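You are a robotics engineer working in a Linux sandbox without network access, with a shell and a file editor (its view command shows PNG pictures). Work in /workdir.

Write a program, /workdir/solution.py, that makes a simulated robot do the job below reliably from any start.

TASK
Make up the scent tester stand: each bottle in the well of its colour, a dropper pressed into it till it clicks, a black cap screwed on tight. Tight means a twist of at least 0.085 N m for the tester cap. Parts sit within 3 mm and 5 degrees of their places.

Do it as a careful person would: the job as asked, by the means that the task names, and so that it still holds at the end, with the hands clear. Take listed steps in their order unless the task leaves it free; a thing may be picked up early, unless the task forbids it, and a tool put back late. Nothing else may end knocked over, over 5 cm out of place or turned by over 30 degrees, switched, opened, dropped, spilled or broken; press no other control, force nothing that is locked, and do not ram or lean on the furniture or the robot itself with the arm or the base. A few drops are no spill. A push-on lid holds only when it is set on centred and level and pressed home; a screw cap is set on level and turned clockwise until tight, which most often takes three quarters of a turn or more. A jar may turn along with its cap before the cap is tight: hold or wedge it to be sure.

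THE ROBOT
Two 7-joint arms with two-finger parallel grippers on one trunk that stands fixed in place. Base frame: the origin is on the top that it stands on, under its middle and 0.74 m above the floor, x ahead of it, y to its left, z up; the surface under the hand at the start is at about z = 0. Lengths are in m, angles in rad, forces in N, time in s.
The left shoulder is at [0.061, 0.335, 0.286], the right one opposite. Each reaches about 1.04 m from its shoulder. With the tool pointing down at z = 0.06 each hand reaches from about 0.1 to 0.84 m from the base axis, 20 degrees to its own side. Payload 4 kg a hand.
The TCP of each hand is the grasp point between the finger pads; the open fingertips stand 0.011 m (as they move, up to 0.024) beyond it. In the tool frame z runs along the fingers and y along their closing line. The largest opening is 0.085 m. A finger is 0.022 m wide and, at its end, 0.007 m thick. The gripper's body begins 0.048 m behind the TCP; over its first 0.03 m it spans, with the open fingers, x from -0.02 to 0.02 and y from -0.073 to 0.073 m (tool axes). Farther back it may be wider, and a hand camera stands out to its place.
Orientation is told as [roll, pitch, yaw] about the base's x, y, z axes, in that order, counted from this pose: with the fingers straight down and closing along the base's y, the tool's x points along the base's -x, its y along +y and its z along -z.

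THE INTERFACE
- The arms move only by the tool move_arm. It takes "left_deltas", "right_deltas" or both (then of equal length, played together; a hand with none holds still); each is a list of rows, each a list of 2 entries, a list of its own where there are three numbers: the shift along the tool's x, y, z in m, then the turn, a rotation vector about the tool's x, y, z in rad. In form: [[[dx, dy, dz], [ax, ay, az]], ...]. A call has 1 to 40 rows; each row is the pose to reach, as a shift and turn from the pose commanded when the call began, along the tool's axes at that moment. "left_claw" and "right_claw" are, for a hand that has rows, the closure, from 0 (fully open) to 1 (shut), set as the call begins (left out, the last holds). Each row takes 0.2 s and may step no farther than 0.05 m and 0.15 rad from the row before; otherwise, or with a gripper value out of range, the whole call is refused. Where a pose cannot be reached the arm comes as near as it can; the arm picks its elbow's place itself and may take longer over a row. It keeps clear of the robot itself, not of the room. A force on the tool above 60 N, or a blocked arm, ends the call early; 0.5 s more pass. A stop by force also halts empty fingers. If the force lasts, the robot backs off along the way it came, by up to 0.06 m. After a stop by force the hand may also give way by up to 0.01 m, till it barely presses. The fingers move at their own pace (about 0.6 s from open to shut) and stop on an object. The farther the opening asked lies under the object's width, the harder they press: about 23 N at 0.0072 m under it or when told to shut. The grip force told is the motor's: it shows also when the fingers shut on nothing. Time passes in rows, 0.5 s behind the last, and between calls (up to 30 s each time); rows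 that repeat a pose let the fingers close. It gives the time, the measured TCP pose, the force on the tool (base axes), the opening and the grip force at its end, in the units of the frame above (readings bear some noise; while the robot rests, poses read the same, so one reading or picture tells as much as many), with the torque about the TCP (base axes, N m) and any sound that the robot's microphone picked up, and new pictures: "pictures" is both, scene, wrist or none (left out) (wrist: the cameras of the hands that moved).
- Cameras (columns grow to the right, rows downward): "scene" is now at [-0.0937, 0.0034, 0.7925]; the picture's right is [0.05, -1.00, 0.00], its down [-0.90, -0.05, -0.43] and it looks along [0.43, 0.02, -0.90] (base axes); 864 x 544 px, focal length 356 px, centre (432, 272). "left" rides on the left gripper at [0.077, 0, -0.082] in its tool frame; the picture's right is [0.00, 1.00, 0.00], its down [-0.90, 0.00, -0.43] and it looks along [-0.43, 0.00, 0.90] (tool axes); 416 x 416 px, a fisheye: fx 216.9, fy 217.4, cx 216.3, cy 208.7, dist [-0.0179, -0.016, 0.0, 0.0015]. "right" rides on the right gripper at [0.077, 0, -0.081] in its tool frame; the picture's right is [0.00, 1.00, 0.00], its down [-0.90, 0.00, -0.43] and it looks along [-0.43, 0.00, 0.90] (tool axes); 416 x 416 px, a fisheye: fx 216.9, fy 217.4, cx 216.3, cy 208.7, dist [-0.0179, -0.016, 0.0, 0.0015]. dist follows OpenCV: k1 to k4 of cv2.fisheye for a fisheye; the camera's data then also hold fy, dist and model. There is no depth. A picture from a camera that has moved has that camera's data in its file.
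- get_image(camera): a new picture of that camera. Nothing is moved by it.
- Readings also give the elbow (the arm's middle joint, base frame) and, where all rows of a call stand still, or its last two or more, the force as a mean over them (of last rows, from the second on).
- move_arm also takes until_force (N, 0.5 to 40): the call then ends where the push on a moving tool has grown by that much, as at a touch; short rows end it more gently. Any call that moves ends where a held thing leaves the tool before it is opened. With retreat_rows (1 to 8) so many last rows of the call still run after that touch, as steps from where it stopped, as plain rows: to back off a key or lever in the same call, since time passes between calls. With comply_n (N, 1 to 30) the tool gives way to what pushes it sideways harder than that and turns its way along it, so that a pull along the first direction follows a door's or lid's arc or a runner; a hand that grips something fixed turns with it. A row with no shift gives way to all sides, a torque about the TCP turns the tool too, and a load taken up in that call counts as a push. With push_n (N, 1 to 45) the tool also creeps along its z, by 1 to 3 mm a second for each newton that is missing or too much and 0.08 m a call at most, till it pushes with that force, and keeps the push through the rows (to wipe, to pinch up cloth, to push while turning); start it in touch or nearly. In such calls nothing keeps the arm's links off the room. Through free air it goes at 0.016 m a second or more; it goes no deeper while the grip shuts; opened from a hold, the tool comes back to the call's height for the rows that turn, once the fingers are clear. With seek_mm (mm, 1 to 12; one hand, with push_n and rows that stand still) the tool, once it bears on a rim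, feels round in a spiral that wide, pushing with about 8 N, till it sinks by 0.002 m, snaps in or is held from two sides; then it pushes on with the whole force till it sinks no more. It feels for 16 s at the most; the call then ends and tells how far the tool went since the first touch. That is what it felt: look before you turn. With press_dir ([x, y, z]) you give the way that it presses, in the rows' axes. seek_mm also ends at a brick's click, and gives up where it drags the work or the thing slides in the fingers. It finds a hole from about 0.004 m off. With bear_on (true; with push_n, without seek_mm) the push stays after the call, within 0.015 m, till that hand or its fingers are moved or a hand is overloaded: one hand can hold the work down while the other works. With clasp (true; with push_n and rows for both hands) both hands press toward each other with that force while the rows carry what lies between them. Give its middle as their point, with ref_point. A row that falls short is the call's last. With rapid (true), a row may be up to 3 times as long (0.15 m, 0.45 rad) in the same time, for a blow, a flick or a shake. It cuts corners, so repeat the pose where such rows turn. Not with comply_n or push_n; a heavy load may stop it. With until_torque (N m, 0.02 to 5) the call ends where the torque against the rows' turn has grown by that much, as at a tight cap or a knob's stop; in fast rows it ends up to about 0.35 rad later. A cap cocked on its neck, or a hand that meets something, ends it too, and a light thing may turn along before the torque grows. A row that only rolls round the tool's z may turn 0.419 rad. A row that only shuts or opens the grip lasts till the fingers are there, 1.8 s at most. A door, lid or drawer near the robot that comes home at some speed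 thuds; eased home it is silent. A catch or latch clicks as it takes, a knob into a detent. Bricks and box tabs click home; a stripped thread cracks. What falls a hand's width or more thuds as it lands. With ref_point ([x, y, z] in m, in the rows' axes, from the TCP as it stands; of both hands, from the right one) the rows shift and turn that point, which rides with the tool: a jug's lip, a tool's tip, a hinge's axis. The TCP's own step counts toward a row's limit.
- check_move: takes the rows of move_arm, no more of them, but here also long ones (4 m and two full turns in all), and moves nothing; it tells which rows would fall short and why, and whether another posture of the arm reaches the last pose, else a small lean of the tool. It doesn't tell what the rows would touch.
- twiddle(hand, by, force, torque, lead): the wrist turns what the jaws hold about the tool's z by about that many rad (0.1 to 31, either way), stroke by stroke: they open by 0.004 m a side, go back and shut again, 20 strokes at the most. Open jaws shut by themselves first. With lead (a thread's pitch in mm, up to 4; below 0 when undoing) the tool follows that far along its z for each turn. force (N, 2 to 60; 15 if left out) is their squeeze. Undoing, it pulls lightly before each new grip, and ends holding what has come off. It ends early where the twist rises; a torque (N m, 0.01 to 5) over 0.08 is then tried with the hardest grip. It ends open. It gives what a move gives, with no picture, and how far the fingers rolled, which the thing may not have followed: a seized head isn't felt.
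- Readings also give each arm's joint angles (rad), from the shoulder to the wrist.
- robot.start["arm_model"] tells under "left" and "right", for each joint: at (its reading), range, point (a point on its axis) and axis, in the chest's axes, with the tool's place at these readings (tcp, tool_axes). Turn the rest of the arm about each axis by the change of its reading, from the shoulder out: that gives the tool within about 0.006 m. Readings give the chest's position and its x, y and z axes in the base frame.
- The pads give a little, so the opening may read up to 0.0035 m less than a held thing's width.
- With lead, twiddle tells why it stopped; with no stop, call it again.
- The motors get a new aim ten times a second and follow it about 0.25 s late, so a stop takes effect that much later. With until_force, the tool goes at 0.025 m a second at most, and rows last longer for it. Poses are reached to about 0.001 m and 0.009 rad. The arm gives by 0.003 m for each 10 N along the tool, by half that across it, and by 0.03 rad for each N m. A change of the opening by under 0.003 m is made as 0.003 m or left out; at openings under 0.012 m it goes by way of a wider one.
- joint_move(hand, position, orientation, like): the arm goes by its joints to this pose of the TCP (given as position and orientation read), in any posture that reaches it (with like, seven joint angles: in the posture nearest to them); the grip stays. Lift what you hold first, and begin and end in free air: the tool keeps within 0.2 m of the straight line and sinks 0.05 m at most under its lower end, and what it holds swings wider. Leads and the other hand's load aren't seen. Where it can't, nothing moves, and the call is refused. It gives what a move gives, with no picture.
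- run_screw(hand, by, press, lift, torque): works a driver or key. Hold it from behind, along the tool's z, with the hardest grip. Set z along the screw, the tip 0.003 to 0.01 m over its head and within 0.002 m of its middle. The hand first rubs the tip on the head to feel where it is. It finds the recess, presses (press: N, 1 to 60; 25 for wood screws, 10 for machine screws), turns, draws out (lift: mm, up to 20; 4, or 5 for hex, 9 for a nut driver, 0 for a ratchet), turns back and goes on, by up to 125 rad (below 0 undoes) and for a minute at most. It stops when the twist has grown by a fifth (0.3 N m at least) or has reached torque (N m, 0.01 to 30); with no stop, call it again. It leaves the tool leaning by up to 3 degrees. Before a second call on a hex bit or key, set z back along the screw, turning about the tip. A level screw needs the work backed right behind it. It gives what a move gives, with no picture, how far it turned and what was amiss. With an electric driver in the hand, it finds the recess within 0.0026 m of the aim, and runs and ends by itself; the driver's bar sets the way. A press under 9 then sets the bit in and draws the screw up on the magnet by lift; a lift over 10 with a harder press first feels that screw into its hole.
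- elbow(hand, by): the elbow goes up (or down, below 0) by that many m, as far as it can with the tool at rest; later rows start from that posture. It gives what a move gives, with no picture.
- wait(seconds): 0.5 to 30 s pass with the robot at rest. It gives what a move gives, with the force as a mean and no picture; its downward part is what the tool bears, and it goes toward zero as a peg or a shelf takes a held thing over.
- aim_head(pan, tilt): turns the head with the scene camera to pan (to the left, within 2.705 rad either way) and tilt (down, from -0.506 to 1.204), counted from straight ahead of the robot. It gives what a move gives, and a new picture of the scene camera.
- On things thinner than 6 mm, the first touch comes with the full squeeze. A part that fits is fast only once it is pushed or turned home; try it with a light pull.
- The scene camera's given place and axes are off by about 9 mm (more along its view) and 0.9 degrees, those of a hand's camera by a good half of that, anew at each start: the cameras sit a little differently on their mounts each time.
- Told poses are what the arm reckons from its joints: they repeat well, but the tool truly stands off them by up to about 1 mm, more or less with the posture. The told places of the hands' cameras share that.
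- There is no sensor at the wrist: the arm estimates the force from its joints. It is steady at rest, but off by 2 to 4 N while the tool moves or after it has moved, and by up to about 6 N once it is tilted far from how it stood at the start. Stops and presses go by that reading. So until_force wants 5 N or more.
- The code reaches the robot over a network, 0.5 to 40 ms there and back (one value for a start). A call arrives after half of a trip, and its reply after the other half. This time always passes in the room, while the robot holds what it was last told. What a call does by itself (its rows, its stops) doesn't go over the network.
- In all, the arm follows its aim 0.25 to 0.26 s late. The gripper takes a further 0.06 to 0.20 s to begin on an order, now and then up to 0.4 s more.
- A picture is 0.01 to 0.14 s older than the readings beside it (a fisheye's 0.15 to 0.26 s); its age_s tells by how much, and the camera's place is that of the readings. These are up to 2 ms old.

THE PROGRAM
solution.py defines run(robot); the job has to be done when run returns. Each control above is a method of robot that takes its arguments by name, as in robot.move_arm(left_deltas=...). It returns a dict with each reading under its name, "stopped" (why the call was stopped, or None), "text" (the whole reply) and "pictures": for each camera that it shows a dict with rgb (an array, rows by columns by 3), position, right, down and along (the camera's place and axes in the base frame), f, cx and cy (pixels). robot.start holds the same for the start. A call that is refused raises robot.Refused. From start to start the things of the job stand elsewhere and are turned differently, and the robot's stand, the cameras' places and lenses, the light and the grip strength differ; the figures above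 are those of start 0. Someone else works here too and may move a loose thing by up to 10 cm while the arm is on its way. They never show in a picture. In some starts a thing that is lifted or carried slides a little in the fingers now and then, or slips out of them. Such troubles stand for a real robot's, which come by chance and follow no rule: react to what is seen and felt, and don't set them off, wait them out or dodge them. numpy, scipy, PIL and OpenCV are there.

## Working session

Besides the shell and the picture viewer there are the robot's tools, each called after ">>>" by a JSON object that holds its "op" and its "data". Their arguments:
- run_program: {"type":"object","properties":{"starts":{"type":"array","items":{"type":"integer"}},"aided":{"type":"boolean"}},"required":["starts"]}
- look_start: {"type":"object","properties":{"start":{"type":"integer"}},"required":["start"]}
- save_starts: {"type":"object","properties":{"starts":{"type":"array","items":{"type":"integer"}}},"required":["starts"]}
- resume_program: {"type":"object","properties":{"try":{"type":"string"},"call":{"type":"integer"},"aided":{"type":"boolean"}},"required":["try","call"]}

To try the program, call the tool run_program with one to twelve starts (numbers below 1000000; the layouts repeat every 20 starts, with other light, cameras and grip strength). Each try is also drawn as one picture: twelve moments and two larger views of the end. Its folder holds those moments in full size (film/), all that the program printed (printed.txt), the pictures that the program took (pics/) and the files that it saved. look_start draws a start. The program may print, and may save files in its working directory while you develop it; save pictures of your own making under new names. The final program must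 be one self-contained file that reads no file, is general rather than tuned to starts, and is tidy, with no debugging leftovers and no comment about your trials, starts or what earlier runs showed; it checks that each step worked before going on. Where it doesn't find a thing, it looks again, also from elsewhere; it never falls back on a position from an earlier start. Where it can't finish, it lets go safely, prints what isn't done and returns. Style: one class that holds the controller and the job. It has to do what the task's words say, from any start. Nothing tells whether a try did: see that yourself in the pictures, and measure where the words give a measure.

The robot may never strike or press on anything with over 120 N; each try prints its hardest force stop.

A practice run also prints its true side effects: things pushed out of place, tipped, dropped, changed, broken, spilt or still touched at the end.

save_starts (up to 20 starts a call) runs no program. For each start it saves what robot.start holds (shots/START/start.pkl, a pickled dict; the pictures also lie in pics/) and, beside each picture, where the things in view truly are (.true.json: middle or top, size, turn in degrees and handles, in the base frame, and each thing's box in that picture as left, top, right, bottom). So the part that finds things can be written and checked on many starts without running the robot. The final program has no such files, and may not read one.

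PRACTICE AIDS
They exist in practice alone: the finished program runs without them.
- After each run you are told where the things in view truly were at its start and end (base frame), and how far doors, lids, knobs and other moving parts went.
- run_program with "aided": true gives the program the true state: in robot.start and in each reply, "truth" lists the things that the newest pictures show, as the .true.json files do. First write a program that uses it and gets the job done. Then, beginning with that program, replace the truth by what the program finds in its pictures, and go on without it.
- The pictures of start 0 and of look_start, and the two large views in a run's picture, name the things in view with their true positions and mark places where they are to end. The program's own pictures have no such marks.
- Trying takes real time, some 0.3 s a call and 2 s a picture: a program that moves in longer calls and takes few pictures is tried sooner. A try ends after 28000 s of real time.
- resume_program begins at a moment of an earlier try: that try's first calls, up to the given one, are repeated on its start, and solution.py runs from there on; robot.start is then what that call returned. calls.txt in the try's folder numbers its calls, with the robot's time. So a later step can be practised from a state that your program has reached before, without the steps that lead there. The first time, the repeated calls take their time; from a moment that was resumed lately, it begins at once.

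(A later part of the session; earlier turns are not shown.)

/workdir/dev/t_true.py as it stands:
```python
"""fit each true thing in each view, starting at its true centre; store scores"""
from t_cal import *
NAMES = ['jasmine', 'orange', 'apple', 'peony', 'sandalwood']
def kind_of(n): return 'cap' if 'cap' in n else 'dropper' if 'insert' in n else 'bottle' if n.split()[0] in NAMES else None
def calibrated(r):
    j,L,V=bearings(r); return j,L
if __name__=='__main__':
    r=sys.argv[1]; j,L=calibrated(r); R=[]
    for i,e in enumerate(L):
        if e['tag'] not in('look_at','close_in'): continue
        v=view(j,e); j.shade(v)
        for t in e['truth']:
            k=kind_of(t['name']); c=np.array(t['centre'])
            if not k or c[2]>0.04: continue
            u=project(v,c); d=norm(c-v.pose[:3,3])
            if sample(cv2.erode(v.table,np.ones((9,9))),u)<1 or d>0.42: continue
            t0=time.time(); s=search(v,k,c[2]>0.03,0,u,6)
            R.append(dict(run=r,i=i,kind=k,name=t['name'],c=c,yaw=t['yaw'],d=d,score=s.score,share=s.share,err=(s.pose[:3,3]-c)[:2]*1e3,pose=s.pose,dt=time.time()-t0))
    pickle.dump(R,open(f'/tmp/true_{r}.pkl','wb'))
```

```bash
cd /workdir && tail -75 runs/011_start0/trace.txt | cut -c1-250
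```

```text
  688.2 HELD right cap err [0.3, 0.0, -0.8] tilt 0 0 
  689.0    glide<reach<line_up r dt 0.8 [0.2115, 0.2086, 0.1536] w 0.0259 F [-1.6, -0.8, -0.1] q [1.27, 0.72, -0.04, 1.3, 0.02, 1.12, 1.0]   
  691.5    glide<lower<insert r dt 2.5 [0.2114, 0.209, 0.1185] w 0.0259 F [-1.3, -1.1, 0.2] q [1.27, 0.76, -0.04, 1.36, 0.03, 1.02, 0.99]  {'until_force': 7} ["stopped in row 2 (right hand): the force on the tool changed by as much as was asked; the 
  692.6    press<screw_cap<insert r dt 1.1 [0.2114, 0.2092, 0.1185] w 0.0259 F [-1.8, -3.1, 6.6] q [1.27, 0.76, -0.04, 1.35, 0.03, 1.02, 0.98]  {'push_n': 5} 
  696.0    roll<screw_cap<insert r dt 3.4 [0.2117, 0.2092, 0.1175] w 0.0259 F [-1.1, -2.2, 6.0] q [1.51, 0.78, 0.4, 1.36, -0.32, 1.06, -0.65]  {'push_n': 5} 
  697.8    set_opening<let_go<let_go r dt 1.8 [0.2117, 0.2091, 0.1175] w 0.036 F [-0.4, -0.6, 0.6] q [1.51, 0.78, 0.4, 1.36, -0.32, 1.06, -0.65]   
  699.7    roll<screw_cap<insert r dt 1.9 [0.2119, 0.2091, 0.1143] w 0.036 F [-0.7, -0.2, -0.5] q [0.82, 1.01, -1.03, 1.34, 0.87, 1.26, 0.42]   
  707.8    screw_cap<insert<mount r dt 8.1 [0.2113, 0.209, 0.1139] w 0.0387 F [-1.2, -0.9, -0.4] q [1.12, 0.8, -0.33, 1.35, 0.28, 1.04, -1.1]  {'by': np.float64(1.9)} ['fingers rolled: 1.902', 'strokes: 2']
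  709.9    roll<screw_cap<insert r dt 2.1 [0.2114, 0.2097, 0.1149] w 0.0387 F [-1.7, -1.0, -0.6] q [0.77, 1.11, -1.23, 1.33, 1.04, 1.38, 0.33]   
  717.7    screw_cap<insert<mount r dt 7.8 [0.2108, 0.2086, 0.1133] w 0.0387 F [-1.2, 0.0, 0.6] q [1.06, 0.82, -0.45, 1.35, 0.38, 1.06, -1.17]  {'by': np.float64(1.9)} ['fingers rolled: 1.902', 'strokes: 2']
  720.0    roll<screw_cap<insert r dt 2.3 [0.2115, 0.2087, 0.1132] w 0.0387 F [-0.2, -1.7, 0.8] q [0.75, 1.18, -1.36, 1.34, 1.15, 1.46, 0.28]   
  727.8    screw_cap<insert<mount r dt 7.8 [0.2116, 0.2087, 0.112] w 0.0392 F [-1.3, -2.7, -0.7] q [1.01, 0.84, -0.54, 1.35, 0.45, 1.07, -1.22]  {'by': np.float64(1.9)} ['fingers rolled: 1.902', 'strokes: 2']
  730.0    roll<screw_cap<insert r dt 2.2 [0.2116, 0.2084, 0.1123] w 0.0392 F [-0.3, -0.3, -1.0] q [0.76, 1.14, -1.27, 1.34, 1.08, 1.4, 0.31]   
  744.8    screw_cap<insert<mount r dt 14.8 [0.2111, 0.2085, 0.1115] w 0.0384 F [-1.8, -1.0, 0.2] q [0.88, 0.94, -0.84, 1.34, 0.7, 1.17, -1.37]  {'by': np.float64(1.9)} ['fingers rolled: 1.257', 'strokes: 3', 'stopped: the twist at the wrist rose to 
  747.1    roll<screw_cap<insert r dt 2.3 [0.2115, 0.2089, 0.1113] w 0.0384 F [-0.7, -1.2, -0.2] q [0.76, 1.15, -1.29, 1.34, 1.09, 1.41, 0.33]   
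  758.8    screw_cap<insert<mount r dt 11.7 [0.2116, 0.2094, 0.1106] w 0.0397 F [-2.2, -0.4, 0.5] q [0.77, 1.12, -1.23, 1.33, 1.04, 1.38, 0.18]  {'by': np.float64(1.9)} ['fingers rolled: 0.035', 'strokes: 2', 'stopped: the twist at the wrist rose to 
  759.8    set_opening<let_go<let_go r dt 1.0 [0.2116, 0.2094, 0.1106] w 0.0355 F [-2.2, -0.4, 0.4] q [0.77, 1.12, -1.23, 1.33, 1.04, 1.38, 0.18]   
  760.7    glide<rise<insert r dt 0.9 [0.2112, 0.2092, 0.1807] w 0.0355 F [-0.6, 0.0, -0.2] q [0.78, 1.04, -1.29, 1.24, 0.98, 1.5, 0.23]   
  761.7 LOOK 101 right insert
  761.7 PLAN cap [0.434, 0.182, 0.013] left well 4 cost -0.29 lean 0 open 0.043 pass True off [0.014, 0.0, 0.0148]
  766.1    swing<park<travel r dt 4.4 [0.3804, -0.4285, 0.5711] w 0.0355 F [-0.3, -1.2, 0.5] q [-0.3, -0.25, 0.0, 1.35, -0.0, 1.5, 0.23] dq 0.01  
  768.4    swing<travel<attempt l dt 2.3 [0.4417, 0.1935, 0.1794] w 0.0429 F [-0.5, -0.1, -1.5] q [0.34, 0.38, -0.01, 1.84, 0.01, 0.93, 1.8] dq 0.01  
  769.5 LOOK 102 left close_in
  769.5 PLAN cap [0.434, 0.182, 0.013] left well 4 cost -0.32 lean 0 open 0.043 pass True off [0.014, 0.0, 0.0148]
  771.4    glide<reach<close_in l dt 1.9 [0.4416, 0.1934, 0.0613] w 0.0429 F [0.5, 0.5, 0.0] q [0.34, 0.59, 0.0, 1.98, -0.01, 0.57, 1.82]   
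  772.4 LOOK 103 left close_in
  772.4 PLAN cap [0.434, 0.182, 0.013] left well 4 cost -0.29 lean 0 open 0.043 pass True off [0.014, 0.0, 0.0148]
  773.5    glide<reach<close_in l dt 1.1 [0.4412, 0.193, 0.0602] w 0.0429 F [0.6, 0.8, -0.2] q [0.35, 0.59, 0.01, 1.98, -0.0, 0.57, 1.81]   
  775.3    glide<reach<pick l dt 1.8 [0.4417, 0.1946, 0.0279] w 0.0429 F [-0.2, 0.1, -1.3] q [0.34, 0.67, 0.0, 2.0, -0.0, 0.48, 1.81]  {'until_force': 10} 
  777.0    set_opening<pick<mount l dt 1.7 [0.4417, 0.1946, 0.028] w 0.0256 F [-0.2, 0.1, -1.2] q [0.34, 0.67, 0.0, 2.0, -0.0, 0.48, 1.81]   
  778.6    glide<reach<pick l dt 1.6 [0.4424, 0.1941, 0.1808] w 0.0256 F [-0.7, 0.1, -0.8] q [0.34, 0.37, 0.01, 1.84, -0.0, 0.93, 1.81]   
  779.7 LOOK 104 left pick
  779.7 HELD left cap err [0.7, 0.4, 0.5] tilt 90 90 
  784.6    swing<travel<attempt l dt 4.9 [0.3904, -0.0593, 0.1652] w 0.0253 F [0.0, -0.3, -0.6] q [0.45, 0.52, -0.03, 2.07, -1.4, 0.68, 2.31] dq 0.03  
  788.1    swing<travel<attempt r dt 3.5 [0.39, -0.1397, 0.2241] w 0.0355 F [-1.0, -0.1, 0.7] q [-0.11, 0.32, -0.03, 2.14, -0.95, 1.03, 0.74] dq 0.03  
  789.0    set_opening<hand_over<mount r dt 0.9 [0.39, -0.1397, 0.2241] w 0.0429 F [-1.0, -0.1, 0.7] q [-0.11, 0.32, -0.03, 2.14, -0.95, 1.03, 0.74]   
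  790.0 LOOK 105 left hand_over
  790.0 HELD left cap err [0.3, 0.3, -1.3] tilt 45 47 
  791.1 LOOK 106 right hand_over
  791.1 HELD left cap err [0.3, 0.3, -1.3] tilt 45 47 
  792.1    glide<reach<hand_over r dt 1.0 [0.3894, -0.111, 0.1966] w 0.0429 F [0.0, -0.4, 0.7] q [-0.05, 0.38, -0.07, 2.17, -1.04, 0.92, 0.79]   
  793.4    glide<reach<hand_over r dt 1.3 [0.3909, -0.0974, 0.1826] w 0.0429 F [-1.5, -0.9, -0.5] q [-0.04, 0.42, -0.09, 2.18, -1.1, 0.87, 0.84]  {'until_force': 10} 
  794.6    set_opening<hand_over<mount r dt 1.2 [0.3906, -0.0973, 0.1826] w 0.0256 F [-1.5, 0.1, 1.7] q [-0.04, 0.42, -0.09, 2.19, -1.11, 0.87, 0.84]   
  795.7    set_opening<let_go<let_go l dt 1.1 [0.3902, -0.0596, 0.1662] w 0.0432 F [-0.1, -1.4, 0.2] q [0.46, 0.51, -0.03, 2.08, -1.41, 0.67, 2.31]   
  796.6    glide<reach<hand_over l dt 0.9 [0.3902, -0.0097, 0.2147] w 0.0432 F [1.3, -2.0, -0.8] q [0.37, 0.37, 0.03, 2.09, -1.21, 0.8, 2.17]   
  797.7 LOOK 107 right hand_over
  797.7 HELD right cap err [-0.8, 0.0, 0.0] tilt 45 47 
  798.8 LOOK 108 left hand_over
  798.8 HELD right cap err [-0.8, -0.0, -0.0] tilt 45 47 
  803.1    swing<park<travel l dt 4.3 [0.381, 0.4283, 0.5709] w 0.0432 F [0.9, 0.4, -0.4] q [-0.24, -0.25, 0.04, 1.35, 0.02, 1.5, 2.15] dq 0.06  
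  807.3    swing<travel<attempt r dt 4.2 [0.2286, 0.2624, 0.1801] w 0.0256 F [-0.9, -0.2, -0.4] q [1.28, 0.83, -0.02, 0.99, 0.01, 1.31, 1.0] dq 0.02  
  808.4 LOOK 109 right line_up
  808.4 HELD right cap err [-1.4, 0.1, -0.5] tilt 0 1 
  809.5    glide<reach<line_up r dt 1.1 [0.229, 0.2621, 0.1533] w 0.0256 F [-0.8, 0.3, -0.5] q [1.28, 0.86, -0.02, 1.04, 0.02, 1.25, 1.0]   
  810.6 LOOK 110 right line_up
  810.6 HELD right cap err [-1.6, -0.1, 0.1] tilt 0 1 
  811.4    glide<reach<line_up r dt 0.8 [0.229, 0.2622, 0.1536] w 0.0256 F [-0.8, 0.3, -0.5] q [1.28, 0.86, -0.02, 1.04, 0.02, 1.25, 1.0]   
  813.8    glide<lower<insert r dt 2.4 [0.228, 0.2625, 0.1191] w 0.0253 F [-0.7, -0.5, -0.5] q [1.28, 0.89, -0.03, 1.09, 0.02, 1.17, 1.0]  {'until_force': 7} ["stopped in row 2 (right hand): the force on the tool changed by as much as was asked; the 
  815.0    press<screw_cap<insert r dt 1.2 [0.2278, 0.2625, 0.119] w 0.0253 F [-0.8, -1.1, 6.6] q [1.28, 0.88, -0.03, 1.09, 0.03, 1.16, 1.0]  {'push_n': 5} 
  818.3    roll<screw_cap<insert r dt 3.3 [0.2297, 0.2619, 0.1178] w 0.0253 F [-0.3, -0.9, 4.2] q [1.46, 0.91, 0.38, 1.09, -0.31, 1.2, -0.7]  {'push_n': 5} 
  819.7    set_opening<let_go<let_go r dt 1.4 [0.2297, 0.2617, 0.1177] w 0.0355 F [-1.5, -0.5, -0.5] q [1.46, 0.91, 0.38, 1.09, -0.31, 1.2, -0.7]   
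  821.5    roll<screw_cap<insert r dt 1.8 [0.229, 0.2615, 0.1147] w 0.0355 F [-1.1, -0.7, -1.0] q [0.9, 1.11, -1.04, 1.07, 0.9, 1.39, 0.53]   
  829.4    screw_cap<insert<mount r dt 7.9 [0.2291, 0.2623, 0.1139] w 0.0392 F [-0.5, -0.7, -0.8] q [1.13, 0.93, -0.35, 1.08, 0.3, 1.19, -1.06]  {'by': np.float64(1.9)} ['fingers rolled: 1.902', 'strokes: 2']
  831.8    roll<screw_cap<insert r dt 2.4 [0.2292, 0.2619, 0.1136] w 0.0392 F [-1.4, -0.3, -0.3] q [0.91, 1.12, -1.04, 1.06, 0.9, 1.39, 0.53]   
  839.7    screw_cap<insert<mount r dt 7.9 [0.2285, 0.2621, 0.1131] w 0.0387 F [0.1, -2.1, -1.6] q [1.13, 0.93, -0.36, 1.08, 0.3, 1.18, -1.07]  {'by': np.float64(1.9)} ['fingers rolled: 1.902', 'strokes: 2']
  841.9    roll<screw_cap<insert r dt 2.2 [0.2293, 0.2618, 0.1135] w 0.0387 F [-2.1, -0.8, -0.5] q [0.9, 1.13, -1.07, 1.06, 0.93, 1.4, 0.52]   
  849.7    screw_cap<insert<mount r dt 7.8 [0.2291, 0.2621, 0.1118] w 0.0387 F [-1.9, -0.2, -1.2] q [1.13, 0.93, -0.36, 1.08, 0.3, 1.18, -1.07]  {'by': np.float64(1.9)} ['fingers rolled: 1.902', 'strokes: 2']
  852.0    roll<screw_cap<insert r dt 2.3 [0.2295, 0.2618, 0.1121] w 0.0387 F [-0.6, 0.7, -0.6] q [0.9, 1.12, -1.05, 1.07, 0.92, 1.39, 0.52]   
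  866.7    screw_cap<insert<mount r dt 14.7 [0.2291, 0.262, 0.1112] w 0.0392 F [-0.8, -1.0, -0.1] q [1.02, 0.99, -0.64, 1.08, 0.55, 1.23, -1.15]  {'by': np.float64(1.9)} ['fingers rolled: 1.361', 'strokes: 3', 'stopped: the twist at the wrist rose to
  869.0    roll<screw_cap<insert r dt 2.3 [0.2294, 0.2616, 0.1113] w 0.0392 F [-0.9, -0.9, 2.0] q [0.89, 1.13, -1.07, 1.07, 0.93, 1.39, 0.56]   
  880.6    screw_cap<insert<mount r dt 11.6 [0.2288, 0.2615, 0.111] w 0.0387 F [-0.2, 0.2, -0.3] q [0.9, 1.11, -1.03, 1.08, 0.9, 1.37, 0.45]  {'by': np.float64(1.9)} ['fingers rolled: 0.035', 'strokes: 2', 'stopped: the twist at the wrist rose to the
  881.9    set_opening<let_go<let_go r dt 1.3 [0.2287, 0.2615, 0.111] w 0.036 F [-0.2, 0.2, -0.2] q [0.9, 1.11, -1.03, 1.08, 0.9, 1.37, 0.45]   
  883.0    glide<rise<insert r dt 1.1 [0.2285, 0.2618, 0.1801] w 0.036 F [-1.0, 0.3, -0.8] q [0.92, 1.03, -1.05, 0.98, 0.84, 1.5, 0.5]   
  884.0 LOOK 111 right insert
  888.0    swing<park<finish r dt 4.0 [0.3809, -0.4283, 0.5711] w 0.036 F [-0.1, -1.1, -1.1] q [-0.25, -0.25, 0.03, 1.35, 0.02, 1.5, 0.49] dq 0.05  
```

```bash
cd /workdir && for s in 0 1 15 19; do echo == $s; grep -B1 -A0 "SLID" runs/011_start$s/trace.txt | grep -v "^--" | cut -c1-120 | head -24; done; grep -B8 -A6 "Refused" runs/011_start15/trace.txt | cut -c1-220; grep -B3 "257.2 SETBACK" runs/011_start15/trace.txt | cut -c1-220; cat dev/t_cal.py dev/t_prep.py
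```

```text
== 0
== 1
  125.7 LOOK 23 right line_up
  125.7 HELD right bottle err [-0.2, -0.0, 3.2] tilt 0 0 SLID
  128.1 LOOK 24 right line_up
  128.1 HELD right bottle err [-0.3, 0.2, 3.0] tilt 0 0 SLID
  309.4 LOOK 52 right pick
  309.4 HELD right dropper err [15.1, 3.3, -1.2] tilt 103 104 SLID
== 15
== 19
   99.9 LOOK 17 right line_up
   99.9 HELD right bottle err [-0.8, -0.4, 2.9] tilt 0 0 SLID
  102.3 LOOK 18 right line_up
  102.3 HELD right bottle err [-1.6, -0.3, 3.1] tilt 0 0 SLID
  165.4 LOOK 30 right line_up
  165.4 HELD right bottle err [0.6, 0.1, 5.5] tilt 0 0 SLID
  182.3 PLAN bottle [0.452, 0.303, 0.037] right well 4 cost 1.33 lean 15 open 0.052 pass False off [0.0046, -0.0, 0.0216]
  183.7    glide<reach<close_in r dt 1.4 [0.451, 0.3025, 0.1072] w 0.0518 F [-0.3, -0.6, 2.1] q [1.07, 1.09, -0.03, 0.71, 0.21, 1.14, 2.41]   
  186.2    glide<reach<pick r dt 2.5 [0.4512, 0.3021, 0.0586] w 0.0518 F [-1.4, -0.5, 1.4] q [1.07, 1.14, -0.03, 0.78, 0.22, 1.02, 2.39]  {'until_force': 10} 
  187.3    set_opening<pick<mount r dt 1.1 [0.4512, 0.3021, 0.0588] w 0.0301 F [-1.6, -0.5, 1.3] q [1.07, 1.14, -0.03, 0.78, 0.22, 1.02, 2.39]   
  188.6    glide<reach<pick r dt 1.3 [0.4511, 0.3025, 0.1797] w 0.0301 F [-1.0, -0.7, -1.0] q [1.06, 1.05, -0.06, 0.57, 0.22, 1.32, 2.44]   
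  189.6 LOOK 30 right pick
  189.6 HELD right bottle err [-0.2, 0.8, -0.1] tilt 0 0 
  189.6    swing<travel<attempt r dt 0.0 [0.4512, 0.3027, 0.1799] w 0.0301 F [-1.6, -1.2, -0.6] q [1.06, 1.05, -0.06, 0.57, 0.22, 1.32, 2.44] dq 1.48  
  189.6 SETBACK Refused('it found no way there; nothing moved') ['mount', 'insert', 'line_up', 'attempt', 'travel', 'swing', 'command', 'command', 'call', '_answer']
  194.1    swing<travel<attempt r dt 4.5 [0.1993, 0.0895, 0.1799] w 0.0301 F [0.3, 0.7, -1.1] q [1.28, 0.33, -0.08, 1.96, 0.27, 0.65, 2.37] dq 0.08  
  195.2    glide<reach<set_down r dt 1.1 [0.1987, 0.0881, 0.0801] w 0.0301 F [-1.0, 0.5, 0.6] q [1.36, 0.52, 0.03, 2.08, 0.37, 0.33, 2.25]   
  196.5    glide<set_down<clear_hands r dt 1.3 [0.1994, 0.089, 0.0603] w 0.0301 F [-0.3, 0.0, 1.0] q [1.38, 0.57, 0.06, 2.09, 0.39, 0.27, 2.23]  {'until_force': 7} 
  197.4    set_opening<let_go<let_go r dt 0.9 [0.1996, 0.0895, 0.0604] w 0.0451 F [-0.5, -0.5, 1.3] q [1.38, 0.57, 0.06, 2.09, 0.39, 0.27, 2.23]   
  198.9    glide<reach<set_down r dt 1.5 [0.1994, 0.0895, 0.1805] w 0.0451 F [-0.9, 0.0, 0.7] q [1.28, 0.33, -0.08, 1.95, 0.27, 0.66, 2.37]   
  199.9 LOOK 31 right set_down
  254.8 PLAN bottle [0.261, 0.376, 0.015] left well 1 cost 1.48 lean 25 open 0.052 pass True off [-0.0276, 0.0, 0.0272]
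  255.7    glide<reach<close_in l dt 0.9 [0.2666, 0.4122, 0.0611] w 0.0525 F [-0.3, -2.0, 1.0] q [-0.76, 0.56, -0.01, 2.3, -0.41, 0.69, -0.28]   
  257.2    glide<reach<pick l dt 1.5 [0.2669, 0.4118, 0.0456] w 0.0525 F [0.8, -0.8, 3.1] q [-0.77, 0.61, -0.02, 2.31, -0.44, 0.63, -0.26]  {'until_force': 10} ["stopped in row 1 (left hand): the force on the tool change
  257.2 SETBACK RuntimeError("the left hand fell short: stopped in row 1 (left hand): the force on the tool changed by as much as was asked; the commanded pose now lies on the row's line, as far along as the tool got") [
from lg import *
import time
np.set_printoptions(precision=2,suppress=True,linewidth=170)
def bearings(run,verbose=False):
    j,L=load(run); V=[view(j,e) for e in L if e['tag']=='look_at'][:14]
    t=time.time()
    for v in V[:6]: j.shade(v)
    j.stand=j.locate(STAND,V[:6]); g=(float(round(j.gain,2)),[float(round(f.score*f.share,2)) for f in j.fits]); j.board=j.locate(BOARD,V[:6])
    st=[t for e in L for t in e['truth'] or [] if 'stand' in t['name']]
    if verbose: print(run,'t %.1f'%(time.time()-t),'gain',g,(float(round(j.gain,2)),[float(round(f.score*f.share,2)) for f in j.fits]),j.stand[:2,3]*1e3,np.degrees(heading(j.stand[:3,0])),st and (st[0]['centre'],st[0]['yaw']),'board',j.board[:2,3]*1e3,np.degrees(heading(j.board[:3,0])))
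    for h in HANDS:
        m0=j.mounts[h]; t=time.time(); j.calibrate(h,[v for v in V[6:] if v.camera==h])
        if verbose: print('  ',h,'t %.1f'%(time.time()-t),np.r_[between(m0,j.mounts[h])]*1e3,j.stand[:2,3]*1e3,'%.2f'%np.degrees(heading(j.stand[:3,0])),np.array(j.quality).T.tolist().__repr__()[:0],np.array(j.quality).T.ravel())
    return j,L,V
def draw(v,pose,edges,im=None,s=2,col=(255,0,0)):
    if im is None: im=cv2.resize(v.rgb,None,fx=s,fy=s,interpolation=cv2.INTER_CUBIC)
    for u in (drawn(v,pose,edges)[0]+.5)*s-.5:
        if 0<=u[0]<im.shape[1]-1 and 0<=u[1]<im.shape[0]-1: im[int(round(u[1])),int(round(u[0]))]=col
    return im
if __name__=='__main__':
    ims=[]
    for r in sys.argv[1:]:
        j,L,V=bearings(r,True)
        for v in (V[7],):
            j.shade(v); im=draw(v,j.stand,top_edges(STAND),col=(0,255,255)); ims.append(draw(v,j.board,top_edges(BOARD),im))
    sheet(ims,2)
"""cache small patches for dropper experiments"""
from t_true import *
out=[]
for run in sys.argv[1:]:
    j,L=calibrated(run)
    for i,e in enumerate(L):
        if e['tag'] not in('look_at','close_in'): continue
        v=None
        for t in e['truth']:
            c=np.array(t['centre'])
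            if 'insert' not in t['name'] or c[2]>0.01 or norm(c-e['picture']['position'])>.4: continue
            if v is None: v=view(j,e); j.shade(v)
            u=project(v,c)
            if sample(cv2.erode(v.table,np.ones((15,15))),u)<1 or (u<45).any() or (u>370).any(): continue
            o=np.int32(u)-44; sl=(slice(o[1],o[1]+89),slice(o[0],o[0]+89))
            p=Data(**{k:(x[sl].copy() if isinstance(x,np.ndarray) and x.shape[:2]==(416,416) else x) for k,x in vars(v).items() if k!='truth'}); p.centre=v.centre-o
            if sample(blur(v.tone.mean(2),2),u)<-.6: continue
            out.append(Data(view=p,c=c,d=norm(c-v.pose[:3,3]),tag=f'{run[9:]}:{i}'))
pickle.dump(out,open('/tmp/drop.pkl','wb')); print(len(out))
```

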